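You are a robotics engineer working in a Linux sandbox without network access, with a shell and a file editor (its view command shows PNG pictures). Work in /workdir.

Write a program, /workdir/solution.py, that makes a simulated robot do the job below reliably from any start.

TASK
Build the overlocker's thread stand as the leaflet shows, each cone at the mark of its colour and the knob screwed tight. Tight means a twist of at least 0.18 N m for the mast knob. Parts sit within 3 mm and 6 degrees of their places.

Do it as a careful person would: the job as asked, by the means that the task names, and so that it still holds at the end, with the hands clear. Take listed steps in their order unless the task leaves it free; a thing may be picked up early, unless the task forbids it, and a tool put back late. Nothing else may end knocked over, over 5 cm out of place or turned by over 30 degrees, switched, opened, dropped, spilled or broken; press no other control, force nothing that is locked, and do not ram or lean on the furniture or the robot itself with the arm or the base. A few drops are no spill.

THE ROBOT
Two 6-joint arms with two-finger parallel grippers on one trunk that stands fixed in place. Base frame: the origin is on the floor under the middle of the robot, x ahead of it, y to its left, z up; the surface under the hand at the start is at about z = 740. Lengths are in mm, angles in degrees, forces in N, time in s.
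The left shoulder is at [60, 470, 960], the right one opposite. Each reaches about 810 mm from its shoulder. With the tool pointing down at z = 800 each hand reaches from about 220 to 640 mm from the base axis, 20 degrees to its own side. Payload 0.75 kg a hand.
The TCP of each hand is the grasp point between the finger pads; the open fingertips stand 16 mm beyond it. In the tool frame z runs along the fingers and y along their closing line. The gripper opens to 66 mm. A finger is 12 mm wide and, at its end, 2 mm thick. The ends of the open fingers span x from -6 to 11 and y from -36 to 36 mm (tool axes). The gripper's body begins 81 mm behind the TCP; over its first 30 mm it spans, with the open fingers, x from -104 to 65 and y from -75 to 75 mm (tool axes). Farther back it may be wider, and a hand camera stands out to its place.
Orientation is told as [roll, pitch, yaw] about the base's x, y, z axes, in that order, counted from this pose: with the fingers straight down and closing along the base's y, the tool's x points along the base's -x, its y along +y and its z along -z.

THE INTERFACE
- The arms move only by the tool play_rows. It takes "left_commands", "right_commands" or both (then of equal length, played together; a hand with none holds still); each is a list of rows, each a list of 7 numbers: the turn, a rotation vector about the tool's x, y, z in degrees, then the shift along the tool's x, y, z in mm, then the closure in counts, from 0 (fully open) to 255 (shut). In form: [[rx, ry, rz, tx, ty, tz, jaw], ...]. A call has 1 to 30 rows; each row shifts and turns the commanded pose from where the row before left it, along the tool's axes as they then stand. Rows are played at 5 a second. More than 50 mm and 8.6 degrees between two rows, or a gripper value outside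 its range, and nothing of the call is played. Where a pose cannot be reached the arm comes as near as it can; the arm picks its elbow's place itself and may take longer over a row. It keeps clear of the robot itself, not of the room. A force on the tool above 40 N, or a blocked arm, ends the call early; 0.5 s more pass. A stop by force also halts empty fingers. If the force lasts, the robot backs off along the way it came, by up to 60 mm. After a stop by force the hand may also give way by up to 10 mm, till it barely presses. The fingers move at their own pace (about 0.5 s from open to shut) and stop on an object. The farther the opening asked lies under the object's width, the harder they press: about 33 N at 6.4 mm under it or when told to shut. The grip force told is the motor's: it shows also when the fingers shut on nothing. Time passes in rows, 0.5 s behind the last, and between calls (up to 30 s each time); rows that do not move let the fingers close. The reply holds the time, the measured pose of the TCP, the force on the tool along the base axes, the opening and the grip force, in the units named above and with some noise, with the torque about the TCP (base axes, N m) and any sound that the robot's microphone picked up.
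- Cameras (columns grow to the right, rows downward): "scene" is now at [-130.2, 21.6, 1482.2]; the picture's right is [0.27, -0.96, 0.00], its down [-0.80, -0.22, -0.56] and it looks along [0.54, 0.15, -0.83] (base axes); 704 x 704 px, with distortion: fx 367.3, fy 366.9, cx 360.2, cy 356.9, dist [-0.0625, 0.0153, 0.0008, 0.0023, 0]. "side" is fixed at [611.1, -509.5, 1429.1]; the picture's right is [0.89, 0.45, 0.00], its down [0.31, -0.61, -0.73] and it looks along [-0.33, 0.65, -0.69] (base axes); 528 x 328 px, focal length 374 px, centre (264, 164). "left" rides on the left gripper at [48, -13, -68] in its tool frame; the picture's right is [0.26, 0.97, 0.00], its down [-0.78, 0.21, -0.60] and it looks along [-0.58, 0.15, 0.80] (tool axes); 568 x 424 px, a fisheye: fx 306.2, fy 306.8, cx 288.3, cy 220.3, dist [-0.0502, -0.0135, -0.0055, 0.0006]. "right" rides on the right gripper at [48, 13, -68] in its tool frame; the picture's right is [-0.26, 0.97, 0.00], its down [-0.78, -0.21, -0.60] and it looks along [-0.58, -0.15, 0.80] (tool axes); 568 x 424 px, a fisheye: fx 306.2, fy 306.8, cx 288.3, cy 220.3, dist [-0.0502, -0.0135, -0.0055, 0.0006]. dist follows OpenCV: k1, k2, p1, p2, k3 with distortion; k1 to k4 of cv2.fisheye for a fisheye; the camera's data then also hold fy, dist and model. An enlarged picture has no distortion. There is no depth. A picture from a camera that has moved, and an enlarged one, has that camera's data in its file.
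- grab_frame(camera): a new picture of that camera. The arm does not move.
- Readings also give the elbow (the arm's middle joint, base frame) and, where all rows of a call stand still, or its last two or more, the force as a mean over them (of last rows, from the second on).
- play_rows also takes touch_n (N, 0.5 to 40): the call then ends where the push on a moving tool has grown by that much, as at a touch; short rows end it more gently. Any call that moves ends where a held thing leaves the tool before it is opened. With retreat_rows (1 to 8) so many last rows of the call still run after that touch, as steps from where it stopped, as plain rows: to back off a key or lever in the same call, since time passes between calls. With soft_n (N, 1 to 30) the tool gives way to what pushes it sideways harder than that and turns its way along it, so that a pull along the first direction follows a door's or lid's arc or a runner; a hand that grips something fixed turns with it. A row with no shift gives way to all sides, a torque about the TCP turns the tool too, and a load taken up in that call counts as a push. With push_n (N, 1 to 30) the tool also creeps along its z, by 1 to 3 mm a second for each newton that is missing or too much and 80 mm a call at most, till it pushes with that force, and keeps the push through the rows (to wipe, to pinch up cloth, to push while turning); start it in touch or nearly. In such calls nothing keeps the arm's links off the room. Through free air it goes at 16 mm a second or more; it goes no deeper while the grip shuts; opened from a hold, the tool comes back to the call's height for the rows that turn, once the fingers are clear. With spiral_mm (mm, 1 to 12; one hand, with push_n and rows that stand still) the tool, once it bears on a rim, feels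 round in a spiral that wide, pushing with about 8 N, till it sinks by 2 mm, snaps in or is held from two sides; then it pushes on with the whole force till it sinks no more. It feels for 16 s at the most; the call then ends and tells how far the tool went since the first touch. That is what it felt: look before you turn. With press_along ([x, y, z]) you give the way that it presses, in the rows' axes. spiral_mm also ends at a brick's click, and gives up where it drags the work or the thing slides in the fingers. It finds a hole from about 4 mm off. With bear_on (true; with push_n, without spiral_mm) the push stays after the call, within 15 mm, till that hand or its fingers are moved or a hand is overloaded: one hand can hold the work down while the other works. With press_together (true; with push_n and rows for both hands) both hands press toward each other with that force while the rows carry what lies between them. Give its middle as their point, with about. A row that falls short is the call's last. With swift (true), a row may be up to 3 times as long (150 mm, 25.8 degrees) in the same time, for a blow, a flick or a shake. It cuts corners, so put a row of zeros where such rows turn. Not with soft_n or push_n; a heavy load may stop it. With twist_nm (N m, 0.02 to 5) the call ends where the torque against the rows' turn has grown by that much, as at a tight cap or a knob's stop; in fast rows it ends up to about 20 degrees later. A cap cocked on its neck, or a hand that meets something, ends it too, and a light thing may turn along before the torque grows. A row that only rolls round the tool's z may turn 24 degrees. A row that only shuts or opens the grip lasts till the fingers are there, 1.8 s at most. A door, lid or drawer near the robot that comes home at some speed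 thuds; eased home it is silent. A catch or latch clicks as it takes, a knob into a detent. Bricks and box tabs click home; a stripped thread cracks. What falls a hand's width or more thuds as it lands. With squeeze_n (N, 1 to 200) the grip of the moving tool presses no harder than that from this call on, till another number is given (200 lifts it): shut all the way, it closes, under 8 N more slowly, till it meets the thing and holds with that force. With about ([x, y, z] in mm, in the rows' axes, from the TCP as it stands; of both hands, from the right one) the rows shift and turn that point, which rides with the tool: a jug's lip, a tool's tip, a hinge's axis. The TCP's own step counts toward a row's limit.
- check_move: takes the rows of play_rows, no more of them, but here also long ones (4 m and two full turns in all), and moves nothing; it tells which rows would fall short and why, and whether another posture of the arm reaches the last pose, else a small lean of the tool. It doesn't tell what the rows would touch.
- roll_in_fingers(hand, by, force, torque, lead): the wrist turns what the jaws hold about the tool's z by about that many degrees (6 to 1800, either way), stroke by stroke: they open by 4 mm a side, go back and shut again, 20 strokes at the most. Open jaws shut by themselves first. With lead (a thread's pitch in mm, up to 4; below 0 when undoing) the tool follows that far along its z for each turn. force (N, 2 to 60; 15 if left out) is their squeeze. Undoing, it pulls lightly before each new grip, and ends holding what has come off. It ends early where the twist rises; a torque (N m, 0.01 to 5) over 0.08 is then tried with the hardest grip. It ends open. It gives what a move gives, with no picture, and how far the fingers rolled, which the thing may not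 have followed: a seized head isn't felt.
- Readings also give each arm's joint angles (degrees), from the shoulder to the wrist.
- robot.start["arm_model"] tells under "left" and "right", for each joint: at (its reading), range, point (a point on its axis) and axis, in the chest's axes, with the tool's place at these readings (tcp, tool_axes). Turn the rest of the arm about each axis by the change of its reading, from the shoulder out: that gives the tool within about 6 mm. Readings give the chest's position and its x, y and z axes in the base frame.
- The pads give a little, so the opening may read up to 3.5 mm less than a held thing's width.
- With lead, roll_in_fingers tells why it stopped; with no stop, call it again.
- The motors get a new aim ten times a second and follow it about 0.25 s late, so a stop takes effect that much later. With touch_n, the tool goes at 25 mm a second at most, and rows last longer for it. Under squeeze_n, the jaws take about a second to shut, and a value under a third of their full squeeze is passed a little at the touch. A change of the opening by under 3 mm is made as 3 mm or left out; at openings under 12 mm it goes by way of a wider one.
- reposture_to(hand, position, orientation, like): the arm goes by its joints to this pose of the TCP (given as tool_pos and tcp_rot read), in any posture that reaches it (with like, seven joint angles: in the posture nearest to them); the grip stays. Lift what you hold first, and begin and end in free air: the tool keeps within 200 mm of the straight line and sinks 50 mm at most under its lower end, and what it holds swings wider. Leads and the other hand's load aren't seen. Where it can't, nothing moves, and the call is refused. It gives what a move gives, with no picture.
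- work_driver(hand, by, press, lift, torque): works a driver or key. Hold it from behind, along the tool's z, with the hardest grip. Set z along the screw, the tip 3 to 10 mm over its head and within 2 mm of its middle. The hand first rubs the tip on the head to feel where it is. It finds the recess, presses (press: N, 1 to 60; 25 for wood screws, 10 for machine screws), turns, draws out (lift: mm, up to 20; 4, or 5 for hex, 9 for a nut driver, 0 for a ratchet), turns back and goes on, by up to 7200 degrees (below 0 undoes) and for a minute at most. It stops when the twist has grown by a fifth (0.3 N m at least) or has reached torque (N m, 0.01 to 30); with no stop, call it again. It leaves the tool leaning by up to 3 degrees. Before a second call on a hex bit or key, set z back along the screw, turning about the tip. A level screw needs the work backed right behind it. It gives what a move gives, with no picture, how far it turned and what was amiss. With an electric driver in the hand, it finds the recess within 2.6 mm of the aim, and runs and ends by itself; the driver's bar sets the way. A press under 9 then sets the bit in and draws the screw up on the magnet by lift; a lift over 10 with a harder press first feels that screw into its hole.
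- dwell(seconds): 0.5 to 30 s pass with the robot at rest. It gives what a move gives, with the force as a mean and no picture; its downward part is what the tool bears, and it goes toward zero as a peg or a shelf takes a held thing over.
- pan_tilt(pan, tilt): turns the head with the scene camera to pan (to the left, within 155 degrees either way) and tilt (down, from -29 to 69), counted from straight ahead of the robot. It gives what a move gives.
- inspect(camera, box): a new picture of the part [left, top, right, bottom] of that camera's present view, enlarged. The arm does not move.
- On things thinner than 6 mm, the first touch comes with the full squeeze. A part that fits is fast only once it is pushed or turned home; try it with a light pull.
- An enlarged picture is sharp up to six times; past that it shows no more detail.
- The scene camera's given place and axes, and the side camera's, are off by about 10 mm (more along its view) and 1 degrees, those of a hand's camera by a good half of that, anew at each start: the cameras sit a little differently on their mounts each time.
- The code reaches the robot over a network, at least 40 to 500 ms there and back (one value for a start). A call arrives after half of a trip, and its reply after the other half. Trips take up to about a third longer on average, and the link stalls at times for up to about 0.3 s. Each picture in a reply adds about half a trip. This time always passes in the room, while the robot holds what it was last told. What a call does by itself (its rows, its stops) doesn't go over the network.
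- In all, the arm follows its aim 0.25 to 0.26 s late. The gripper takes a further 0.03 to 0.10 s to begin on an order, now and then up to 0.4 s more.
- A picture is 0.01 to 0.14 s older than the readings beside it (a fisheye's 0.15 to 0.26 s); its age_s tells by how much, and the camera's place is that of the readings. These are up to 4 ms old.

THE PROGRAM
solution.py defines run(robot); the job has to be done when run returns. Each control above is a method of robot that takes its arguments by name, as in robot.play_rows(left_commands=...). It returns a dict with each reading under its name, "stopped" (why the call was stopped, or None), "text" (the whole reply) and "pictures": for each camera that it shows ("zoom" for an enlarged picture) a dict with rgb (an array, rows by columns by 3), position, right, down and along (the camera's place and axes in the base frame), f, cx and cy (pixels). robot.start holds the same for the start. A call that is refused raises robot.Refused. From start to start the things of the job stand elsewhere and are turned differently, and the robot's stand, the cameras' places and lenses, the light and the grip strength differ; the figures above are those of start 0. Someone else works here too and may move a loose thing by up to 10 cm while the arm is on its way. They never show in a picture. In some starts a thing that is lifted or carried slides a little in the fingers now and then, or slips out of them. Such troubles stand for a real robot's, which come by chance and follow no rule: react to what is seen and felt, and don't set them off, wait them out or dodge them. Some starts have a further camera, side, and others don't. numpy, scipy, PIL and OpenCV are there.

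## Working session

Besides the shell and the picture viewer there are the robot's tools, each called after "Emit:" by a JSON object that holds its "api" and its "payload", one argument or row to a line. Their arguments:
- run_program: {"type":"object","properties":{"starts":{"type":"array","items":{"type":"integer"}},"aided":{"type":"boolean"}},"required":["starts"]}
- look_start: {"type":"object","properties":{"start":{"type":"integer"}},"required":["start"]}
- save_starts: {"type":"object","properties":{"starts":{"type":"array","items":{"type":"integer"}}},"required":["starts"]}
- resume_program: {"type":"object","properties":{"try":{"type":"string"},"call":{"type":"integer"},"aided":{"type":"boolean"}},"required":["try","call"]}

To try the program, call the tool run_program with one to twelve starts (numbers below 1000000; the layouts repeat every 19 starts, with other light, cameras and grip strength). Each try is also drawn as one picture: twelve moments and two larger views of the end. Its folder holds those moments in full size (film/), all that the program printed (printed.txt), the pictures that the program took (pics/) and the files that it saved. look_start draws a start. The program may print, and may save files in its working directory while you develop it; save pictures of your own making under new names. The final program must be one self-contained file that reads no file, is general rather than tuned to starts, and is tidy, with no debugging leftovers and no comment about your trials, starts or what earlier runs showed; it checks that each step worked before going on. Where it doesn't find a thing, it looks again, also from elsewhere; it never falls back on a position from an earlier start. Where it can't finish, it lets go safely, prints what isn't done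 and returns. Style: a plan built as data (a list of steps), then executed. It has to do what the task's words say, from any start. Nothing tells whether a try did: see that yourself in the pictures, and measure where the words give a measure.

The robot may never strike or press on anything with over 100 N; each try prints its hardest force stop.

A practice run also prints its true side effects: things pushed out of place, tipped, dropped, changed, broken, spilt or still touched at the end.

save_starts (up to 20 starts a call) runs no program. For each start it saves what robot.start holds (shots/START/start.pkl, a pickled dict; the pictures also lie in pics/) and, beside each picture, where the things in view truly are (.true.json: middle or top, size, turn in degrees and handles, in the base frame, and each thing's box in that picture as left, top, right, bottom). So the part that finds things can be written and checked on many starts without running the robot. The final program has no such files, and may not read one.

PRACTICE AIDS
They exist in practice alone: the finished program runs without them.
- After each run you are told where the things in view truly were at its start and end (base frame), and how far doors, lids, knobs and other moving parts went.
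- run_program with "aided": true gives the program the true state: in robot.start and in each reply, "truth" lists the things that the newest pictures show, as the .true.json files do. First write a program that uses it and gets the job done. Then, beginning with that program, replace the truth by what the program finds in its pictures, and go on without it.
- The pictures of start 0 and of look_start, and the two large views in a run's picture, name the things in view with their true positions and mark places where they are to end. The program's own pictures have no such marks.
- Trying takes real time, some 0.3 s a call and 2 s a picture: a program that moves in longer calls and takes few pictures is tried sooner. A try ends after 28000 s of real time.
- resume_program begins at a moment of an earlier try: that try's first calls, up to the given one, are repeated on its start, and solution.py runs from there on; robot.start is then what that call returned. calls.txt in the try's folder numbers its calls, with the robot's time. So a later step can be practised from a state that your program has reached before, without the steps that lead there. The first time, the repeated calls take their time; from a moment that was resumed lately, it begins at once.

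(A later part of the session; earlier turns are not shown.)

View /workdir/pics/v.png

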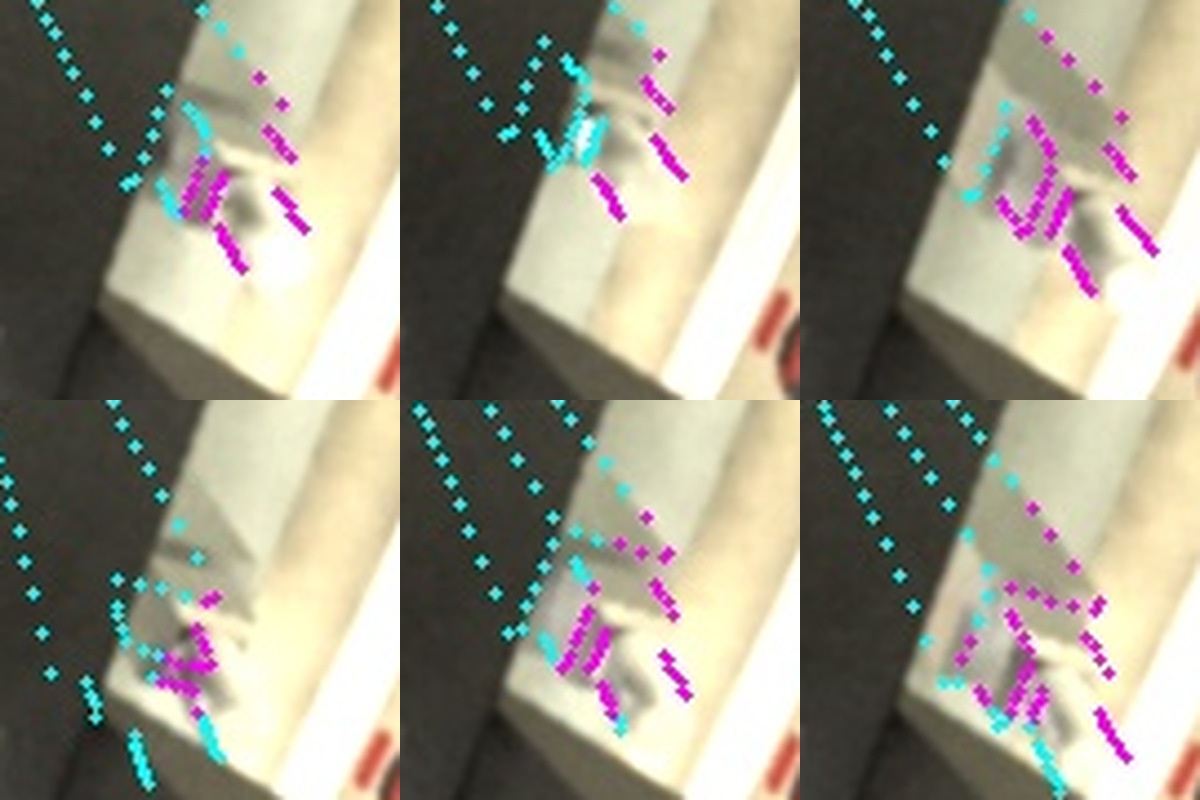

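```bash
cd /workdir; cat src/c_shapes.py src/i_handling.py
```

```text
# ---------------------------------------------------------------- shapes

def box_distance(beyond):
    return np.linalg.norm(np.maximum(beyond, 0), axis=-1) + np.minimum(beyond.max(-1), 0)


class Lathe:
    """A round part. Its profile runs from foot to top as (height, radius, contrast of the face above)."""

    def __init__(self, foot, profile, bores):
        self.levels = np.array([row[:2] for row in profile], float)
        self.paints = [foot] + [row[2] for row in profile]
        self.bores = bores
        self.height, self.radius = self.levels.max(0)
        rise, growth = np.diff(self.levels, axis=0).T
        self.slopes = np.vstack([[0, -1], unit(np.c_[rise, -growth]), [0, 1]])
        heights = np.linspace(0, self.height, int(self.height / 9) + 2)
        self.hull = np.vstack([r * ring(24) + z * Z for z, r in self.levels])
        self.skin = np.vstack([self.radius_at(z) * ring(24) + z * Z for z in heights])
        self.middle, self.half = self.height / 2 * Z, np.array([self.radius, self.radius, self.height / 2])

    def radius_at(self, z):
        return np.interp(z, *self.levels.T)

    def distance(self, points):
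        r, z = np.hypot(points[..., 0], points[..., 1]), points[..., 2]
        return box_distance(np.stack([r - self.radius_at(z), np.abs(z - self.height / 2) - self.height / 2], -1))

    def outline(self, eye):
        pieces = []
        for k, (z, r) in enumerate(self.levels):
            rows = arc(z * Z, r, int(r * 1.5) + 12)
            sight = unit(eye - rows[:, :3])
            radial = np.cross(rows[:, 3:6], Z)
            below, above = [((a * radial + b * Z) * sight).sum(1) for a, b in self.slopes[k:k + 2]]
            rows[:, 6:] = np.outer(above > 0, self.paints[k + 1]) - np.outer(below > 0, self.paints[k])
            crease = (above > 0) & (below > 0)
            keep = (np.maximum(above, below) > 0.03) & (~crease | rows[:, 6:].any(1))
            pieces.append(rows[keep])
        for lower, upper, paint in zip(self.levels, self.levels[1:], self.paints[1:]):
            if upper[0] - lower[0] > 10:
                pieces.append(flanks(eye, np.zeros(3), lower, upper, int((upper[0] - lower[0]) / 4), paint))
        for z, facing, (radius, contrast) in zip((0, self.height), (-1, 1), self.bores):
            if facing * unit(eye - z * Z)[2] > 0.2:
                pieces.append(arc(z * Z, radius, int(radius) + 12, facing * contrast))
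        rows = np.vstack(pieces)
        rays = rows[:, :3] + np.multiply.outer((4, 8, 14, 22), unit(eye - rows[:, :3]))
        return rows[self.distance(rays).min(0) > -0.3]


class Prism:
    """A thing made of boxes (centre, half sizes); outline gives its edges for an eye."""

    def __init__(self, boxes, outline=None):
        self.boxes, self.outline = np.array(boxes, float), outline
        corners = np.vstack([centre + half * grid(*[(-1, 1)] * 3) for centre, half in self.boxes])
        self.middle, self.half = (corners.max(0) + corners.min(0)) / 2, np.ptp(corners, axis=0) / 2
        self.height = corners[:, 2].max()

    @cached_property
    def skin(self):
        return np.vstack([centre + grid(*[np.linspace(-h, h, int(h / 4) + 2) for h in half])
                          for centre, half in self.boxes])

    @property
    def hull(self):
        return self.skin

    def distance(self, points):
        return np.min([box_distance(np.abs(points - centre) - half) for centre, half in self.boxes], axis=0)


def box_outline(eye, centre, half):
    """A box's silhouette and its creases."""
    pieces = [np.zeros((0, 9))]
    faces = [sign * axis for axis in np.eye(3) for sign in (1, -1)]
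    facing = [unit(eye - centre - half * face) @ face for face in faces]
    for (a, seen), (b, other) in product(zip(faces, facing), repeat=2):
        if a @ b == 0 and seen > 0 and (other < 0 or 0.15 < other < seen):
            middle, reach = centre + half * (a + b), half * np.cross(a, b)
            pieces.append(line(middle - reach, middle + reach, int(size(reach) / 5) + 4, ANY, 1.5 / (size(reach) + 5)))
    return np.vstack(pieces)


# The stand's frame lies in the middle of its base's top, with the colour marks towards -x.
STAND_HEIGHT = 763.0
SPINDLES = (123.0, 48.0, -48.0, -123.0)
SPINDLE_TOP, SOCKET_TOP, BOARD_TOP, TABLE_TOP = 70.0, 30.0, -14.0, -23.0
MARKS = grid((-37,), SPINDLES, (0.8,))
BOARD_CENTRE, BOARD_HALF = np.array([-65.0, 0.0, BOARD_TOP]), np.array([160.0, 390.0])
HUES = {"yellow": 48, "green": 122, "red": 0, "blue": 222}
TINTS = {"yellow": np.array([0.5, 0.3, -0.8]), "green": np.array([-0.45, 0.8, -0.35]),
         "red": np.array([0.8, -0.4, -0.4]), "blue": np.array([-0.6, -0.2, 0.8])}

BASE = Prism([((0, 0, -7), (47, 162, 7))])
GROUND = Prism([(BOARD_CENTRE - 20 * Z, (*BOARD_HALF, 20)), ((0, 0, TABLE_TOP - 200), (900, 1500, 200)), *BASE.boxes])
POSTS = Prism([((0, 0, SOCKET_TOP / 2), (11.5, 11.5, SOCKET_TOP / 2))]
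              + [((0, y, SPINDLE_TOP / 2), (3, 3, SPINDLE_TOP / 2)) for y in SPINDLES])
RESTS = Prism([((x, y, BOARD_TOP + 5), (16, 6, 5)) for x in (-105, -177) for y in (-70, 70)])
WALL = Prism([((0, 835, 400), (900, 200, 500))])
LEAFLET, LEAFLET_POSE = Prism([((40, 0, 160), (40, 235, 160))]), pose(rot(18 * Y), (115, 0, TABLE_TOP))

# The robot's own platform, and the foot and the turret of an arm that stands on it.
PLATFORM = Prism([((-20, 0, 822), (199, 640, 15))])
FOOT, TURRET = [Lathe(ANY, [(0, r, ANY), (height, r, ANY)], []) for r, height in ((118, 53), (60, 180))]
ROBOT = [(PLATFORM, np.eye(4))] + [(shape, shift((60, y, 837))) for shape in (FOOT, TURRET) for y in (470, -470)]


def far_edges(eye, rim):
    """Those points of a level rim that are seen across the face within."""
    return rim[(unit(eye - rim[:, :3]) * np.cross(Z, rim[:, 3:6])).sum(1) > -0.03]


def base_outline(eye, colours):
    """The marks, the socket, the spindles and the far edges of the base."""
    pieces = [rectangle(SOCKET_TOP * Z, (6.4, 6.4), (5, 5), DARK),
              rectangle(SOCKET_TOP * Z, (11.35, 11.35), (4, 4), BRIGHT),
              far_edges(eye, rectangle(-0.6 * Z, (46.8, 161.7), (8, 30), BRIGHT, 14.2, 3))]
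    for y, mark, colour in zip(SPINDLES, MARKS, colours):
        pieces += [rectangle(mark, (4.85, 16), (0, 6), TINTS[colour] + DARK, 4.85, 3),
                   flanks(eye, y * Y, (15, 2.95), (SPINDLE_TOP - 3, 2.95), 5),
                   arc(y * Y + (SPINDLE_TOP - 1) * Z, 2.7, 3, ANY, heading(eye - y * Y) + 120, 120)]
    return np.vstack(pieces)


def stand_outline(eye, colours, slid=np.eye(4)):
    """The base, which may have slid from its first place, and the far edges of the board."""
    base = base_outline(at(inv(slid), eye), colours)
    board = far_edges(eye, rectangle(BOARD_CENTRE, BOARD_HALF, (12, 24), np.array([-0.7, -0.3, 0])))
    return np.vstack([np.c_[at(slid, base[:, :3]), base[:, 3:6] @ slid[:3, :3].T, base[:, 6:]], board])


def cone_shape(tint):
    return Lathe(ANY, [(0, 26.3, ANY), (10, 26.3, tint), (15.5, 28.5, tint), (90, 20, tint), (96, 13.7, ANY),
                       (105, 12.1, ANY)], [(24, ANY), (9.7, DARK)])


def mast_outline(eye):
    """The shaft without the edges behind the tenon, the tenon with its chamfer, and the stud."""
    shaft = box_outline(eye, 96 * Z, np.array([5.95, 5.95, 94]))
    tenon = box_outline(eye, 194.8 * Z, np.array([3.9, 3.9, 4.8]))
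    outward = shaft[:, :3] * (np.abs(shaft[:, 3:6]) < 0.5) * (1, 1, 0)
    hidden = (shaft[:, 2] > 189) & (((eye - shaft[:, :3]) * outward).sum(1) < 0)
    face = rot(90 * round(heading(eye) / 90) * Z)
    chamfer = [line(face @ (r, -r, z), face @ (r, r, z), 6, ANY, 0.15) for r, z in ((3.9, 199.6), (2.6, 201.5))]
    return np.vstack([shaft[~hidden], *[tenon[np.abs(tenon[:, 5]) > 0.5]] * 2, *chamfer,
                      flanks(eye, np.zeros(3), (203, 2.9), (212, 2.9), 8)])


def bar_outline(eye):
    """The bar with its eyelets, which show on both faces."""
    facing = np.sign(eye[2] - 6)
    eyelets = [arc((0, y, 6 + 6.3 * facing), radius, 10, facing * contrast)
               for y in SPINDLES for radius, contrast in ((5.3, BRIGHT), (2.5, DARK))]
    return np.vstack([box_outline(eye, *BAR.boxes[0]), *eyelets])


PAD = Lathe(ANY, [(0, 26, ANY), (1, 27, ANY), (8, 27, ANY), (9, 26, ANY)], [(3.4, DARK)] * 2)
INSERT = Lathe(ANY, [(0, 21.5, ANY), (38.5, 17.5, ANY), (40, 16.55, BRIGHT)], [(3.55, DARK)] * 2)
KNOB = Lathe(TINTS["red"], [(z, r, TINTS["red"]) for z, r in ((0, 9), (6, 14.6), (18, 14.6), (20, 12.7))],
             [(3, DARK)])
MAST = Prism([((0, 0, 96), (6, 6, 94)), ((0, 0, 201.5), (4, 4, 11.5))], mast_outline)
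BAR = Prism([((0, 0, 6), (10, 135, 6))], bar_outline)

# The gripper, in the tool's frame. A finger's sections are (z, least x, most x, inner y, outer y).
OPEN = 66.0
FINGER = np.array([(16, -1.5, 8.5, 0, 2), (0, -7.5, 12.5, 1.3, 8), (-20, -15.5, 17.5, 3.3, 17.5),
                   (-40, -23.5, 26, 5.5, 25.5), (-50, -26, 29, 6, 28), (-73, -19, 21, 7, 28)])
BODY = np.vstack([np.c_[grid((-7, 9), span(65, 13), (-86,)), np.full(22, 15)],
                  [(53, -13, -81, 13), (53, 13, -81, 13), (34, 0, -85, 10), (-30, 0, -97, 14),
                   (-55, 0, -122, 22), (-86, 0, -116, 32), (-5, 0, -120, 32), (0, 0, -160, 42)]])


def finger_points(width, side):
    heights = np.linspace(16, -73, 16)
    sections = np.array([np.interp(-heights, -FINGER[:, 0], column) for column in FINGER[:, 1:].T]).T
    return np.vstack([grid(np.linspace(x0, x1, int((x1 - x0) / 9) + 2), side * (width / 2 + np.array(ys)), (z,))
                      for z, (x0, x1, *ys) in zip(heights, sections)])


def as_balls(points):
    return np.c_[points, np.zeros(len(points))]


def gripper_balls(width):
    """The gripper as balls (x, y, z, radius)."""
    return np.vstack([as_balls(finger_points(width, side)) for side in (1, -1)] + [BODY])


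def finger_outline(width):
    pieces = []
    for side in (1, -1):
        edge = np.array([[14.1, 14.8, -14], [8.5, 0.3, 16], [-1.5, -0.1, 15], [-15.8, 4.0, -24]])
        edge = ((edge + width / 2 * Y) * [1, side, 1])[::side]
        pieces += [line(a, b, count, DARK, margin)
                   for a, b, count, margin in zip(edge, edge[1:], (10, 5, 10), (0.12, 0.25, 0.12))]
    return np.vstack(pieces)


# ---------------------------------------------------------------- handling the parts

BACK = 70.0
FINGERTIPS = np.array([3.5, 0, 12])

# How a part may have moved in the fingers: turned by an angle, sunk by a length, and shifted within a reach.
SLIPS = [*product(both(5), [0], [5]), *product(both(10, 20, 32), [0], [11]), *product([0], (20, 38), [11])]


@dataclass
class Hold:
    """A way for a hand to be on a part: the tool's pose in the part's frame, and the opening to get there."""

    cost: float
    grip: np.ndarray = None
    opening: float = OPEN


def opening_for(kind, grip, play=10):
    return min(OPEN, kind.width(inv(grip)) + play)


def fit_held(view, arm, part):
    """Fits a part in the hand, if need be as turned or slid in the fingers; and how far that is to be believed.

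    Once it has been measured, a part is likelier to turn on the pads or slide along its axis than to move across.
    """
    tool, shape = arm.T, part.kind.outline_in_hand(part.held, arm.width)
    pivot, expected = tool @ shift(FINGERTIPS), tool @ part.held
    askew = 0.2 if isinstance(part.shape, Prism) else 0.7
    spread = (askew, 3, askew, 0.4, askew, 2) if part.measured else (0.7, 0.7, 0.7, 1.5, 0.7, 1.5)
    seen = fit([view], shape, expected, spread, 12, pivot @ pose(rot(heading(part.held[2::-2, 2]) * Y)), 0.7)
    sightings = [(merit(seen) + 0.06, seen)]
    for turn, sunk, reach in SLIPS:
        guess = shift(-sunk * Z) @ turned(expected, rot(turn * tool[:3, 1]), pivot[:3, 3])
        shifts = grid(span(reach, 1), (0,), span(reach, 1)) @ tool[:3, :3].T
        seen = fit([view], shape, best_shift(view, shape, guess, shifts, 2.5).T, (2, 6, 2, 3, 1, 3), 12, pivot, 0.7)
        sightings.append((merit(seen) - 0.005 * size(gap(inv(pivot) @ expected, inv(pivot) @ seen.T)), seen))
        if max(belief for belief, _ in sightings) > {PADS: 0.66, MASTS: 0.92}.get(part.kind, 0.8):
            break
    return max(sightings, key=lambda sighting: sighting[0])


def best_hold(scene, arm, part, T, grip, rise, taking=False):
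    """The best turn of a grip about the axis of a part at T, from where it is to go up by rise."""
    steps = [shift(-back * Z) for back in (0, 12, 24, 45, BACK)[:5 if taking else 3]]
    options = []
    for turn in part.kind.turns:
        turned_grip = pose(rot(turn * Z)) @ grip
        tool = T @ turned_grip
        if tool[2, 2] < 0.05 and abs(tool[2, 1]) < 0.45:
            poses = [tool @ step for step in steps] + [shift(share * rise * Z) @ tool for share in (0.2, 0.5, 1)]
            qs = [arm.ik(poses[k]) for k in (0, len(steps) - 1, -1)]
            if all(q is not None for q in qs) and np.ptp(qs, axis=0).max() < 60:
                jinx = sum(8 * np.exp(-(size(gap(tool, other)) / 25) ** 2) for other in part.failed if taking)
                options.append((max(strain(arm, q) for q in qs) + 3 * abs(tool[2, 1]) + jinx, turned_grip, poses))
    best, things = Hold(np.inf), scene.things(part)
    floor = -10 if part.holder else min(0, room(as_balls(at(T, part.shape.hull)), scene.ground())) + 0.2
    for play, risk in ((18, 0), (10, 7)) if taking else ((10, 0),):
        opening = opening_for(part.kind, grip, play)
        gripper = gripper_balls(opening)
        for cost, turned_grip, poses in sorted(options, key=lambda option: option[0]):
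            if cost + risk + 14 / FAR >= best.cost:
                break
            balls = np.array([np.c_[at(each, gripper[:, :3]), gripper[:, 3]] for each in poses])
            free = room(balls, things).min()
            if free > 2 and cost + risk + 14 / free < best.cost and room(balls[0], scene.ground()) > floor:
                best = Hold(cost + risk + 14 / free, turned_grip, opening)
    return best


def carry_plan(scene, arms, part, T, goal, rise, spare=()):
    """The cost, the arm and the hold by which a part at T best gets to the goal in one go; or None."""
    plans = []
    for arm, (rank, grip) in product(arms, enumerate([*part.kind.grips, *spare])):
        cost = 0.15 * rank
        if not plans or cost < min(plans, key=lambda plan: plan[0])[0]:
            take = best_hold(scene, arm, part, T, grip, 35, True)
            if take.grip is not None:
                cost += take.cost + best_hold(scene, arm, part, goal, grip, rise).cost
                if cost < np.inf:
                    plans.append((cost, arm, take))
    return min(plans, key=lambda plan: plan[0], default=None)


def ways_out(scene, part):
    """The shifts along the ground that would give a part more room, or tip the bar off its edge; best first."""
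    skin, things = as_balls(at(part.T, part.shape.skin)), scene.things(part) + [(BASE, scene.stand)]
    least = min(0, room(skin, things + scene.ground())) - 1
    tipping = part.T[:3, 2] * (part.kind is BARS)

    def gain(way):
        moved = np.array([skin + np.r_[share * way + Z, 0] for share in (0, 0.3, 0.6, 1)])
        before, after = room(moved[[0, -1], :, None], things).mean(1)
        passable = room(moved, things + scene.ground()).min() > least and on_table(scene, part.middle + way)
        return after - before - size(way) / 30 + min(abs(way @ tipping), 25) if passable else 0

    ways = [(gain(way), way) for length in (12, 25, 40, 60) for way in length * ring(24, -7.5) @ scene.stand[:3, :3].T]
    return [way for gain, way in sorted(ways, key=lambda found: -found[0]) if gain > 0]


def drag_plan(scene, arms, part):
    """The arm, the hold of its shut fingers on top of a part, and the shift by which to drag it; or None."""
    depth = (part.shape.distance(at(inv(part.T), part.middle + np.outer(range(60), Z))) < 0).sum()
    gripper, things = gripper_balls(0), scene.things(part) + scene.ground()
    for way in ways_out(scene, part)[:12]:
        plans = []
        for arm, yaw, tilt in product(arms, range(0, 360, 30), both(20, 40)):
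            tool = pose(rot(yaw * Z), part.middle) @ grip(depth + 1, 0, tilt)
            qs = [arm.ik(each) for each in (tool, tool @ shift(-BACK * Z), shift(way - 5 * Z) @ tool)]
            if all(q is not None for q in qs) and np.ptp(qs, axis=0).max() < 60:
                free = room(np.array([arm.balls(q, gripper) for q in qs]), things).min()
                if free > 3:
                    plans.append((strain(arm, qs[0]) + abs(tilt) / 30 + 14 / free, arm, inv(part.T) @ tool))
        if plans:
            cost, arm, tool = min(plans, key=lambda plan: plan[0])
            return arm, Hold(cost, tool, 0), way
    return None


def free_spots(scene, part, near):
    """Places on the bare board or table with room for a part, the handiest first."""
    radius = part.shape.half.max()
    spots = at(scene.stand, grid(np.arange(-195, 150, 15), span(520, 15), (0,)))
    spots[:, 2] = ground_level(scene, spots)
    rims = spots[:, None] + (radius + 2) * ring(12)
    spots = spots[(np.ptp(ground_level(scene, rims), axis=1) == 0) & on_table(scene, spots)
                  & (spots[:, 2] < scene.stand[2, 3] - 5)]
    column = np.c_[np.outer((5, 25, 60, 90), Z), np.full(4, radius)]
    free = room(as_balls(spots)[:, None] + column, scene.things(part))
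    return spots[free > 12][np.argsort(near(spots[free > 12]) + 300 / free[free > 12])]


class Handler:
    """Takes parts up, carries them, and puts them down or into their places."""

    def __init__(self, cell):
        self.cell, self.scene, self.arms = cell, cell.scene, cell.arms

    def plan(self, part, goal, rise):
        """The arm and the hold for the next leg, and its end if that is not the goal; empty if none will do."""
        direct = carry_plan(self.scene, self.arms, part, part.T, goal, rise)
        best = (*direct, None) if direct else (np.inf,)
        if best[0] > 9:
            for via in self.stopovers(part, goal):
                first = carry_plan(self.scene, self.arms, part, part.T, via, 35, part.kind.spare)
                cost = max(first[0], self.onward_cost(part, via, goal, rise)) + 3 if first else np.inf
                if cost < best[0]:
                    best = (cost, *first[1:], via)
                    if cost < 11:
                        break
        return best[1:]

    def onward_cost(self, part, T, goal, rise):
        """The cost of getting a part from T to the goal, or else of standing it upright where it lies."""
        direct = carry_plan(self.scene, self.arms, part, T, goal, rise)
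        if direct or T[2, 2] > 0.7 or part.kind is MASTS:
            return direct[0] if direct else np.inf
        upright = laid(self.scene, part.shape, np.eye(3), at(T, part.shape.middle))
        righting = carry_plan(self.scene, self.arms, part, T, upright, 35, part.kind.spare)
        return righting[0] + 4 if righting else np.inf

    def stopovers(self, part, goal):
        """Poses in which a part may be put down on its way, to be taken anew."""
        giver, taker = [min(self.arms, key=lambda arm: size(point - arm.shoulder)) for point in (part.middle, goal[:3, 3])]

        def near(spots):
            reaches = [np.linalg.norm((spots - arm.shoulder)[:, :2], axis=1) for arm in (giver, taker)]
            return np.maximum(np.max(reaches, axis=0), 420) + 0.1 * np.linalg.norm(spots - part.middle, axis=1)

        if isinstance(part.shape, Prism):
            yield from (T for T in on_rests(self.scene, part.kind) if vacant(self.scene, part.shape, T))
        chosen = []
        for spot in free_spots(self.scene, part, near):
            if all(size(spot - other) > 35 for other in chosen) and len(chosen) < 10:
                inward = rot((heading(taker.shoulder - spot) + both(50, 100)[len(chosen) % 5]) * Z)
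                chosen.append(spot)
                for lean in part.kind.leans[:1 + (angle(part.T[:3, 2], Z) > 45 and part.kind is not BARS)]:
                    yield laid(self.scene, part.shape, inward @ rot(lean * Y), spot)

    def reach(self, arm, part, hold):
        """Brings the fingers to their hold on a part; False if it turns out to lie otherwise than planned."""
        planned = part.T @ hold.grip
        part.failed += (planned,)
        self.cell.move(arm, arm.ik(planned @ shift(-BACK * Z), care=0), OPEN)
        arm.rest()
        self.cell.observe(arm, part)
        tool = part.T @ hold.grip
        change = gap(planned, tool)
        if size(change[:3]) > 7 or size(change[3:]) > 6:
            part.failed = part.failed[:-1]
            return False
        balls = np.array([arm.balls(arm.ik(tool @ shift(-back * Z), care=0), gripper_balls(hold.opening))
                          for back in (0, 15, 35)])
        if not part.sure or room(balls, self.scene.things(part)).min() < -1:
            return False
        arm.rest(hold.opening)
        self.carry(arm, tool @ shift(-14 * Z), 20)
        arm.settle(tool @ shift(-10 * Z), 1.5, 2, slack=2)
        self.carry(arm, tool, 5)
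        if arm.settle(tool, 1.5, 2) > 4:
            raise Setback(f"the fingers did not get to the {part.kind.name}")
        return True

    def drag(self, part):
        """Drags a part that cannot be taken up towards open ground, under the tips of the shut fingers."""
        plan = drag_plan(self.scene, self.arms, part)
        if not plan:
            part.sure = 1
            raise Setback("there is no way to carry it")
        arm, hold, way = plan
        if self.reach(arm, part, hold):
            pressed = shift(-5.5 * Z) @ part.T @ hold.grip
            part.T, part.sure = shift(way) @ part.T, 0
            self.carry(arm, pressed, 3, free=False)
            self.carry(arm, shift(way) @ pressed, 5, free=False)
            self.withdraw(arm)

    def take(self, arm, part, squeeze):
        """Shuts the fingers on a part, which centres it between them."""
        arm.rest(0, 7, squeeze_n=squeeze)
        kind, held = part.kind, inv(arm.T) @ part.T
        if not 0.58 * kind.width(held) < arm.width < kind.width(held) + 4:
            part.sure = 0
            raise Setback(f"the fingers missed the {kind.name}")
        between_fingers = at(held, at(inv(held), FINGERTIPS)[2] * Z)
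        if isinstance(part.shape, Prism):
            face = held[:3, np.abs(held[1, :3]).argmax()]
            held = turned(held, swing(face, np.sign(face[1]) * Y), between_fingers)
        part.held, part.measured = shift(-between_fingers[1] * Y) @ held, False
        part.holder, arm.load = arm, part

    def carry(self, arm, tool, step, free=True):
        """Moves the tool straight; only a move through free air tells of the joints' friction."""
        if arm.slide(tool, step, learn=free):
            raise Setback(f"the {arm.side} arm was stopped")

    def holds(self, arm):
        """Whether the arm still has its load; if not, the part counts as lost."""
        part = arm.load
        if part and arm.width < 0.45 * part.kind.width(part.held):
            self.let_go(arm)
            part.sure = 0
        return arm.load is not None

    def let_go(self, arm):
        part = arm.load
        part.T, part.holder, arm.load = arm.T @ part.held, None, None

    def measure(self, arm):
        """Measures how the part sits in the hand, and improves the calibration on the stand."""
        part = arm.load
        view = self.cell.picture(arm)
        self.cell.mask(arm, view, part)
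        belief, seen = fit_held(view, arm, part)
        if belief < 0.4 or not self.holds(arm):
            raise Setback(f"the {part.kind.name} does not show in the hand")
        part.held, part.measured = inv(arm.T) @ seen.T, True
        self.cell.sight_stand(arm, view)
        return view

    def lined_up(self, arm, goal):
        """The tool's pose that has the part at the goal, with the least turn."""
        part = arm.load
        now = arm.T @ part.held
        R = swing(now[:3, 2], goal[:3, 2]) @ now[:3, :3]
        if isinstance(part.shape, Prism):
            period = 360 / len(part.kind.turns)
            R = rot(-wrap(heading(goal[:3, :3].T @ R[:, 0]), period) * goal[:3, 2]) @ R
        return pose(R, goal[:3, 3]) @ inv(part.held)

    def hover(self, arm, place, rise):
        """Carries the part to rise over its place, and measures it there."""
        part = arm.load
        for _ in range(3):
            held = part.held
            hold = best_hold(self.scene, arm, part, place(), inv(held), rise)
            if hold.grip is None:
                raise Setback(f"the {part.kind.name} sits badly in the hand")
            self.cell.move(arm, arm.ik(shift(rise * Z) @ place() @ hold.grip))
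            arm.rest()
            self.measure(arm)
            change = gap(held, part.held)
            if size(change[:3]) < 6 and size(change[3:]) < 6:
                return

    def set_down(self, arm, T):
        """Puts the part down on the table in this pose."""
        local = inv(self.scene.stand) @ T
        self.hover(arm, lambda: self.scene.stand @ local, 35)
        self.seat(arm, self.lined_up(arm, self.scene.stand @ local))
        self.release(arm)

    def put_away(self, arm):
        """Puts the part back where it lay, or on a free spot, if need be turned as the hand can manage."""
        part = arm.load
        now = arm.T @ part.held
        spots = [part.T, *self.stopovers(part, now)]
        spots += [laid(self.scene, part.shape, R, at(T, part.shape.middle))
                  for R in (now[:3, :3], tool_turn(0) @ part.held[:3, :3]) for T in spots]
        for T in spots:
            if best_hold(self.scene, arm, part, T, inv(part.held), 35).grip is not None:
                with suppress(Setback):
                    return self.set_down(arm, T)
                if not self.holds(arm):
                    return
        raise Setback(f"there is no place to put the {part.kind.name} down")

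    def seat(self, arm, tool):
        """Lowers the load, the last of the way slowly, until it or the hand comes to the ground."""
        free = room(arm.balls(arm.ik(tool, care=0), gripper_balls(arm.width)), self.scene.ground())
        tool = shift(-min(free, 1.5) * Z) @ tool
        if arm.T[2, 3] > tool[2, 3] + 13:
            self.carry(arm, shift(9.5 * Z) @ tool, 12)
        arm.slide(tool, 4, learn=False)

    def release(self, arm):
        part = arm.load
        arm.rest(opening_for(part.kind, inv(part.held)), 2)
        self.let_go(arm)
        self.withdraw(arm)

    def lower_until_touch(self, arm):
        path = arm.straight(shift((self.scene.stand[2, 3] + TABLE_TOP - arm.T[2, 3]) * Z) @ arm.T, 4)
        if path:
            arm.follow(path, learn=False, touch_n=8)

    def back_off(self, arm):
        """Opens an empty hand and draws it back, if it is close to anything."""
        balls = arm.balls(arm.joints, gripper_balls(arm.width))
        if room(balls, self.scene.things() + self.scene.ground()) < 20:
            arm.rest(max(arm.opening, min(OPEN, arm.width + 12)), 2)
            self.withdraw(arm)

    def withdraw(self, arm):
        tool = arm.T
        for back, step in ((20, 8), (BACK, 25), (45, 25)):
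            if arm.ik(tool @ shift(-back * Z)) is not None and gap(tool, arm.T)[5] > 10 - back:
                arm.slide(tool @ shift(-back * Z), step, learn=False)
```

```bash
cd /workdir/dev; ls ../runs/032_start221 ../runs/032_start221/pics | head -30; cat devrun.py | head -150; grep "mast" ../runs/032_start221/truth.txt | cut -c1-160 | head -40
```

```text
../runs/032_start221:
calls.txt
ck13.pkl
film
film.png
notes.txt
ov
pics
printed.txt
solution.py
texts.txt
truth.txt

../runs/032_start221/pics:
513_left.json
513_left.png
516_left.json
516_left.png
526_left.json
526_left.png
531_left.json
531_left.png
535_left.json
535_left.png
538_left.json
538_left.png
544_left.json
544_left.png
548_left.json
548_left.png
import sys; sys.path.insert(0,"/workdir/dev")
def run(robot):
    import harness
    harness.run(robot,globals())
#466 t=718.8 ove.cone[407, 82, 824]/0 cen.insert[407, 82, 792]/0 cen.insert[407, 156, 792]/0 cen.insert[407, 253, 792]/0 cen.insert[407, 328, 792]/0 foa.pad[407
#481 t=738.1 squ.mast[408, 204, 869]/1 gui.bar[409, 201, 970]/1
#519 t=776.3 squ.mast[409, 203, 869]/2 gui.bar[408, 204, 981]/2
#532 t=789.1 squ.mast[407, 204, 869]/1 gui.bar[406, 204, 970]/0
#543 t=800.5 squ.mast[409, 204, 869]/1 gui.bar[407, 203, 981]/2
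#583 t=840.1 squ.mast[410, 203, 869]/2 gui.bar[409, 205, 981]/2
#629 t=886.0 squ.mast[409, 203, 869]/1
#695 t=951.2 squ.mast[407, 204, 869]/0 gui.bar[407, 203, 961]/0
```

```bash
cd /workdir/dev; cat harness.py; cat dv.py; cat ../src/b_vision.py
```

```text
"""Development run: the job with logging and checkpoints. /workdir/dev/opts.py sets RESUME, STOP, HOOK."""
import pickle, os, types, traceback, numpy as np, devlog
class Counter:
    def __init__(s,robot,n): s.robot,s.n,s.start,s.Refused=robot,n,robot.start,robot.Refused; s.truth=None; s.log=open('texts.txt','w'); s.tl=open('truth.txt','w'); s.last={}
    def __getattr__(s,name):
        f=getattr(s.robot,name)
        def g(**k):
            s.n+=1; r=f(**k)
            if 'truth' in r and r['truth']:
                s.truth=r['truth']; now={(t['name'],tuple(t['centre']),t.get('tilt',0)) for t in s.truth}
                new=[t for t in now if t not in s.last]; s.last.update({t:1 for t in new})
                if new: s.tl.write(f"#{s.n} t={r.get('time')} "+' '.join(f"{n.split()[-2][:3]}.{n.split()[-1]}{[int(x) for x in c]}/{t}" for n,c,t in sorted(new))+'\n'); s.tl.flush()
            if 'text' in r and name!='grab_frame': s.log.write(f"#{s.n} {name} {[(a,b) for a,b in k.items() if 'commands' not in a]} {r['text'][:0]}{[l for l in r['text'].split(chr(10)) if not l.startswith(('left_','right_','chest','head'))]}\n"); s.log.flush()
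            return r
        return g
def dump(c,robot,k):
    arms=[{n:v for n,v in a.__dict__.items() if n not in ('robot','load','reply')}|{'reply':{n:v for n,v in a.reply.items() if n!='pictures'}} for a in c.arms]
    cal=c.calibration; i=c.arms.index
    S=dict(n=robot.n,k=k,arms=arms,start={n:v for n,v in robot.start.items() if n!='truth'},whites=[c.whites.get(a) for a in c.arms],stand=c.scene.stand,slid=c.scene.slid,colours=c.scene.colours,
      cal=dict(guess=cal.guess,stand=cal.stand,x=cal.x,sightings=[(i(s[0]),*s[1:]) for s in cal.sightings]),
      parts=[{n:v for n,v in p.__dict__.items() if n not in('kind','holder')}|{'kind':p.kind.name} for p in c.scene.parts])
    pickle.dump(S,open(f'ck{k:02d}.pkl','wb'))
def load(path,robot,G):
    S=pickle.load(open(path,'rb')); robot.start=S['start']; robot.n=S['n']; c=G['Cell'](robot)
    for a,d,w in zip(c.arms,S['arms'],S['whites']): a.__dict__.update(d); c.whites[a]=w
    c.scene=G['Scene'](S['stand'],S['colours']); c.scene.slid=S.get('slid',np.eye(4)); cal=c.calibration=G['Calibration'](c.arms,S['stand'])
    cal.__dict__.update(S['cal']); cal.sightings=[(c.arms[s[0]],*s[1:]) for s in cal.sightings]
    K={k.name:k for k in G['STOCK']}
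    for d in S['parts']:
        p=G['Part'](K[d['kind']]); p.__dict__.update({n:v for n,v in d.items() if n!='kind'}); c.scene.parts.append(p)
    return c,S['k']
def sabotage(c,D,G,O,robot):
    """lets go of loads in mid-travel, to practise the recovery"""
    left=dict(O['DROP']); rng=np.random.default_rng(O['SEED']+int(abs(c.arms[0].shoulder.sum()+robot.start['left_tool_pos'][0])*100)); F=G['Arm'].follow
    def follow(arm,path,opening=None,learn=True,**k):
        key=arm.load and arm.load.kind.name.split()[-1]
        if key and left.get(key,0)>0 and len(path)>5 and not learn and not k and np.linalg.norm(arm.fk(path[-1])[:3,3]-arm.T[:3,3])>70 and arm.fk(path[-1])[2,3]>arm.T[2,3]+20:
            left[key]-=1; n=int(rng.integers(2,len(path)-1)); F(arm,path[:n],None,False); F(arm,path[n:n+2],min(66,arm.width+14),False); arm.rest(0,3)
            D.note('DROPPED',key,n,'of',len(path),'call',robot.n); arm.forget_aim(); return 'dropped'
        return F(arm,path,opening,learn,**k)
    G['Arm'].follow=follow
def run(robot,G):
    O=dict(RESUME=None,STOP=99,SKIP=(),HOOK=None,DROP={},SEED=0); exec(open('/workdir/dev/opts.py').read(),O)
    robot=Counter(robot,0); k0=0
    if O['RESUME']: c,k0=load('/workdir/runs/'+O['RESUME'],robot,G)
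    else: c=G['Cell'](robot)
    D=devlog.attach(c,G); G['print']=lambda *a:D.note('PRINT',*a)
    sabotage(c,D,G,O,robot)
    try:
        if not O['RESUME']: c.prepare(G['STOCK'])
        h=G['Fitter'](c); plan=G['plan_for'](c.scene.colours)
        try:
            for k,step in enumerate(plan):
                if k<k0 or k in O['SKIP']: continue
                dump(c,robot,k); D.note('STEP',k,'call',robot.n)
                if k>=O['STOP']: break
                try: h.perform(step)
                except G['Setback'] as e:
                    if not O['DROP'] or k>=12: raise
                    D.note('GAVE UP',e); print(k,e); h.clear_hands()
                    lost=[p for p in c.scene.parts if p.kind is step.kind and not p.placed]
                    c.scene.parts.remove(min(lost,key=lambda p:p.sure))
            else: dump(c,robot,15); D.note('STEP',15,'call',robot.n)
        except G['Setback'] as e: D.note('GAVE UP',e); print(e)
        if O['HOOK']: O['HOOK'](c,h,D,G,robot,plan)
        else: h.clear_hands()
    except G['Setback'] as e: D.note('GAVE UP',e); print(e)
    except Exception: D.note(traceback.format_exc()); print(traceback.format_exc()[-600:])
    finally: D.close()
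from lib import *
import pickle,types,json,glob
from mont import mont
from PIL import Image
np.set_printoptions(linewidth=200,suppress=True,precision=2)
def loadpic(p):
    d=json.load(open(p+'.json')); d['rgb']=np.array(Image.open(p+'.png').convert('RGB')); return d
def draw(v,items,z=2,crop=None,gain=1.0):
    im=cv2.resize(np.clip(v.rgb*gain,0,255).astype(np.uint8),None,fx=z,fy=z,interpolation=cv2.INTER_CUBIC); U=[]
    for shape,T in items:
        P=at(T,shape(at(inv(T),v.eye))[:,:3]); ok=v.shows(P)
        for u,o in zip(v.project(P),ok):
            u=((u+.5)*z-.5).round().astype(int)
            if np.abs(u).max()<3000: cv2.circle(im,tuple(map(int,u)),1,(255,0,255) if o else (0,255,255),-1); U.append(u)
    if crop and U:
        U=np.array(U); lo=np.clip(U.min(0)-crop,0,None); hi=U.max(0)+crop; im=im[lo[1]:hi[1],lo[0]:hi[0]]
    return im
def truth(st):
    T={}
    for f in glob.glob(f'/workdir/shots/{st%19}/pics/*.true.json'):
        for t in json.load(open(f))['things']: T[(t['name'],tuple(t['centre']))]=t
    return list(T.values())
def true_stand(st):
    b=[t for t in truth(st) if 'bar' in t['name']][0]['centre']; return np.array([b[0]+177,b[1],761.])

def kinds():
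    return {k.name:k for k in [*CONES.values(),KNOBS,PADS,INSERTS,BARS,MASTS]}
def state(run,n):
    """cell, arm, view from a saved state"""
    d=f'/workdir/runs/{run}/ov/'; S=pickle.load(open(d+f'{n:03d}.pkl','rb'))
    c=Cell(types.SimpleNamespace(start=pickle.load(open(d+'start.pkl','rb'))))
    c.scene=Scene(S['stand'],S.get('colours',list(HUES))); a=c.arms[S['side']=='right']
    a.q,a.width,a.offsets,a.mount=S['q'],S['width'],S['offsets'],S['mount']; c.whites[a]=S['white']
    for name,T,sure,placed,holder,held in S['parts']:
        p=Part(kinds()[name],T,sure,placed,a if holder else None,held); c.scene.parts.append(p)
        if holder: a.load=p
    v=View(S['raw'],a.correction); c.picture=lambda *x,**k:v
    return c,a,v

def ck(run,k):
    """cell and fitter from a checkpoint"""
    import harness, lib
    G=vars(lib); robot=types.SimpleNamespace()
    c,_=harness.load(f'/workdir/runs/{run}/ck{k:02d}.pkl',robot,G)
    return c,Fitter(c),plan_for(c.scene.colours)
# ---------------------------------------------------------------- pictures

BRIGHT, DARK, ANY = np.full(3, 1 / 3), np.full(3, -1 / 3), np.zeros(3)


class View:
    """A picture with its lens, its camera's pose and what hides things in it."""

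    def __init__(self, picture, correction=np.eye(4)):
        self.rgb = cv2.GaussianBlur(np.asarray(picture["rgb"], np.float32), (0, 0), 0.7)
        self.height, self.width = self.rgb.shape[:2]
        axes = np.array([picture["right"], picture["down"], picture["along"]], float).T
        self.told = pose(rot(rotvec(axes)), picture["position"])
        self.T = correction @ self.told
        self.f = np.array([picture["f"], picture.get("fy", picture["f"])], float)
        self.centre = np.array([picture["cx"], picture["cy"]], float) - 0.5
        self.k = np.array(picture.get("dist", np.zeros(5)), float)
        self.fisheye = picture.get("model") == "fisheye"
        self.grain = max(0.4, float(np.median(np.abs(self.rgb[::4, 2:] - self.rgb[::4, :-2]))) / 2)
        self.softened = {}
        self.uncover()

    @property
    def eye(self):
        return self.T[:3, 3]

    def project(self, points):
        x, y, z = np.moveaxis(at(inv(self.T), points), -1, 0)
        k = self.k
        if self.fisheye:
            r = np.maximum(np.hypot(x, y), 1e-9)
            t = np.minimum(np.arctan2(r, z), 1.4)
            gain = t * np.polyval([*k[::-1], 1], t * t) / r
            u, v = x * gain, y * gain
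        else:
            x, y = np.clip([x, y] / np.maximum(z, 1e-3), -4, 4)
            r2 = x * x + y * y
            gain = 1 + r2 * (k[0] + r2 * (k[1] + r2 * k[4]))
            u = x * gain + 2 * k[2] * x * y + k[3] * (r2 + 2 * x * x)
            v = y * gain + 2 * k[3] * x * y + k[2] * (r2 + 2 * y * y)
        return np.stack([u, v], -1) * self.f + self.centre

    def on_level(self, pixels, z):
        """Where the rays through these pixels meet the level z."""
        flat = (np.asarray(pixels, float).reshape(-1, 1, 2) - self.centre) / self.f
        undistort = cv2.fisheye.undistortPoints if self.fisheye else cv2.undistortPoints
        rays = np.c_[undistort(flat, np.eye(3), self.k)[:, 0], np.ones(len(flat))] @ self.T[:3, :3].T
        return self.eye + rays * (z - self.eye[2]) / np.minimum(rays[:, 2:], -1e-3)

    def scale(self, point):
        """Pixels to the millimetre at a point."""
        return self.f[0] / size(point - self.eye)

    def sample(self, pixels, image=None):
        """The picture's values at a row or a grid of pixels."""
        places = np.asarray(pixels, np.float32)
        values = cv2.remap(self.rgb if image is None else image, places if places.ndim == 3 else places[None],
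                           None, cv2.INTER_LINEAR, borderMode=cv2.BORDER_REPLICATE)
        return values if places.ndim == 3 else values[0]

    def soft(self, blur):
        if blur not in self.softened:
            self.softened[blur] = cv2.GaussianBlur(self.rgb, (0, 0), blur)
        return self.softened[blur]

    def silhouette(self, points, margin=0):
        mask = np.zeros(self.depth.shape, np.uint8)
        points = points[at(inv(self.T), points)[:, 2] > 5]
        if len(points):
            hull = cv2.convexHull(self.project(points).round().astype(np.int32))
            cv2.polylines(cv2.fillConvexPoly(mask, hull, 1), [hull], True, 1, 2 * margin + 1)
        return mask > 0

    def uncover(self):
        self.depth = np.full((self.height, self.width), np.inf, np.float32)
        if self.fisheye:
            v, u = np.ogrid[:self.height, :self.width]
            self.depth[np.hypot(u - self.centre[0], v - self.centre[1]) > 0.96 * self.f[0]] = 0

    def cover(self, points, distance=None, margin=3):
        """Notes that the hull of these points hides what lies behind it."""
        mask = self.silhouette(points, margin)
        distance = size(points.mean(0) - self.eye) if distance is None else distance
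        self.depth[mask] = np.minimum(self.depth[mask], distance)

    def shows(self, points, margin=3):
        pixels = self.project(points)
        inner = np.clip(pixels, margin, [self.width - 1 - margin, self.height - 1 - margin])
        depth = self.depth[inner[..., 1].astype(int), inner[..., 0].astype(int)]
        return (pixels == inner).all(-1) & (np.linalg.norm(points - self.eye, axis=-1) < depth)

    def normals(self, points, tangents):
        """Where outline points lie in the picture, and the direction to their left there."""
        pixels = self.project(points)
        along = unit(self.project(points + 0.2 * tangents) - pixels)
        return pixels, np.stack([along[..., 1], -along[..., 0]], -1)

    def edges(self, pixels, normals, contrast, reach):
        """The offset of the best edge within reach along each normal, and how far to trust it."""
        step = max(0.5, reach / 20)
        offsets = np.arange(-reach - 2 * step, reach + 2.1 * step, step)
        across = pixels[:, None] + normals[:, None] * offsets[None, :, None]
        along = normals[:, None, ::-1] * [1.2, -1.2]
        profile = sum(self.sample(across + k * along) for k in (-1, 0, 1)) / 3
        response = strength((profile[:, 2:] - profile[:, :-2]) / (2 * step), contrast[:, None])
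        before, here, after = response[:, :-2], response[:, 1:-1], response[:, 2:]
        offsets = offsets[2:-2]
        merit = np.sqrt(np.maximum(here, 0)) * np.exp(-0.5 * (offsets / reach) ** 2)
        merit *= (here >= before) & (here >= after)
        best = np.arange(len(pixels)), merit.argmax(1)
        bend = np.minimum(before[best] - 2 * here[best] + after[best], -1e-6)
        exact = offsets[best[1]] + step * np.clip(0.5 * (before[best] - after[best]) / bend, -1, 1)
        return exact, np.clip((here[best] / self.grain - 2) / 6, 0, 1) * (merit[best] > 0)


def strength(slope, contrast):
    """How strongly a change of colour has the expected contrast, or any if none is expected."""
    return np.where(contrast.any(-1), (slope * contrast).sum(-1), np.linalg.norm(slope, axis=-1) / 1.7)


# An outline is an array with a row for each point: its place, its tangent, and the weights
# of red, green and blue by which the picture is brighter to its left than to its right.

def outline(points, tangents, contrast):
    return np.c_[points, np.broadcast_to(tangents, points.shape), np.broadcast_to(contrast, points.shape)]


def line(a, b, count, contrast=ANY, margin=0.1):
    a, b = np.array(a, float), np.array(b, float)
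    shares = np.linspace(margin, 1 - margin, count)[:, None]
    return outline(a + (b - a) * shares, unit(b - a), contrast)


def ring(count, start=0, sweep=360):
    a = np.radians(start + sweep * (np.arange(count) + 0.5) / max(count, 1))
    return np.c_[np.cos(a), np.sin(a), np.zeros(count)]


def arc(centre, radius, count, contrast=ANY, start=0, sweep=360):
    radial = ring(count, start, sweep)
    return outline(np.asarray(centre) + radius * radial, np.cross(Z, radial), contrast)


def rectangle(centre, half, counts, contrast=ANY, radius=0, corner_count=0):
    """A level rectangle with round corners; counts are the points along its x and y sides."""
    pieces = []
    for quarter, signs in enumerate([(1, 1), (-1, 1), (-1, -1), (1, -1)]):
        corner = centre + np.r_[np.multiply(signs, np.subtract(half, radius)), 0]
        side = quarter % 2
        start = corner + radius * level(90 * quarter + 90)
        end = start + 2 * (half[side] - radius) * level(90 * quarter + 180)
        pieces += [line(start, end, counts[side], contrast),
                   arc(corner, radius, corner_count, contrast, 90 * quarter, 90)]
    return np.vstack(pieces)


def flanks(eye, centre, lower, upper, count, contrast=ANY):
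    """The two silhouette lines of an upright frustum between two (height, radius) pairs."""
    (z0, r0), (z1, r1) = lower, upper
    e = eye - centre
    cosine = (r0 + (r1 - r0) * (e[2] - z0) / (z1 - z0)) / max(size(e[:2]), 1e-6)
    if abs(cosine) >= 0.98:
        return np.zeros((0, 9))
    pieces = []
    for sign in (1, -1):
        radial = level(heading(e) + sign * np.degrees(np.arccos(cosine)))
        ends = [centre + r0 * radial + z0 * Z, centre + r1 * radial + z1 * Z]
        pieces.append(line(*ends[::sign], count, contrast))
    return np.vstack(pieces)


@dataclass
class Fit:
    T: np.ndarray
    score: float = 0.0
    count: int = 0
    information: np.ndarray = None

    def good(self, score=0.55, count=20):
        return self.score >= score and self.count >= count


def fit(views, shape, T, spread, reach, pivot=None, noise=0.5):
    """Moves a thing from the pose T until its outline lies on the edges in the views.

    shape gives the outline for an eye in the thing's own frame. spread is how far the pose
    may be off (three turns, three shifts) in the axes of pivot, by default the thing's own.
    Edges are sought within reach pixels at first, and then ever nearer.
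    """
    pivot = T if pivot is None else pivot
    local = inv(pivot) @ T
    prior = np.diag(1 / np.square(spread))
    x, information, score, count = np.zeros(6), np.zeros((6, 6)), 0.0, 0
    for reach in np.geomspace(reach, 4 * noise, 3 + int(2.5 * np.log(max(1, reach / 4 / noise)))):
        now, matches = pivot @ nudge(x) @ local, []
        for view in views:
            rows = shape(at(inv(now), view.eye))
            rows = rows[view.shows(at(now, rows[:, :3]))]
            if len(rows):
                pixels, normals = view.normals(at(now, rows[:, :3]), rows[:, 3:6] @ now[:3, :3].T)
                offsets, weight = view.edges(pixels, normals, rows[:, 6:], reach)
                matches.append((view, rows[:, :3], pixels + normals * offsets[:, None], normals, weight))
        if not matches:
            return Fit(T)
        weight = np.concatenate([match[4] for match in matches])

        def misses(x):
            moved = pivot @ nudge(x) @ local
            return np.concatenate([((view.project(at(moved, points)) - pixels) * normals).sum(1)
                                   for view, points, pixels, normals, _ in matches])

        miss, J = jacobian(misses, x)
        for _ in range(4):
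            trust = weight / (1 + (4 * miss / reach) ** 2) / (reach / 2) ** 2
            information = J.T @ (J * trust[:, None])
            step = -np.linalg.solve(information + prior, J.T @ (trust * miss) + prior @ x)
            x, miss = x + step, miss + J @ step
        score, count = float(np.mean((np.abs(miss) < 2.5 * noise) & (weight > 0.1))), len(miss)
    return Fit(pivot @ nudge(x) @ local, score, count, information)


def best_shift(view, shape, T, shifts, blur=1.5):
    """Of the pose T moved by each of the shifts, the one whose outline meets most edges."""
    rows = shape(at(inv(T), view.eye))
    if not len(rows):
        return Fit(T)
    points = at(T, rows[:, :3])
    normals = blur * view.normals(points, rows[:, 3:6] @ T[:3, :3].T)[1]
    points = points + shifts[:, None]
    pixels, shown = view.project(points), view.shows(points)
    slope = view.sample(pixels + normals, view.soft(blur)) - view.sample(pixels - normals, view.soft(blur))
    merit = np.where(shown, np.tanh(strength(slope, rows[:, 6:]) / 16), 0.15).mean(1)
    best = merit.argmax()
    return Fit(shift(shifts[best]) @ T, float(merit[best]), int(shown[best].sum()))
```

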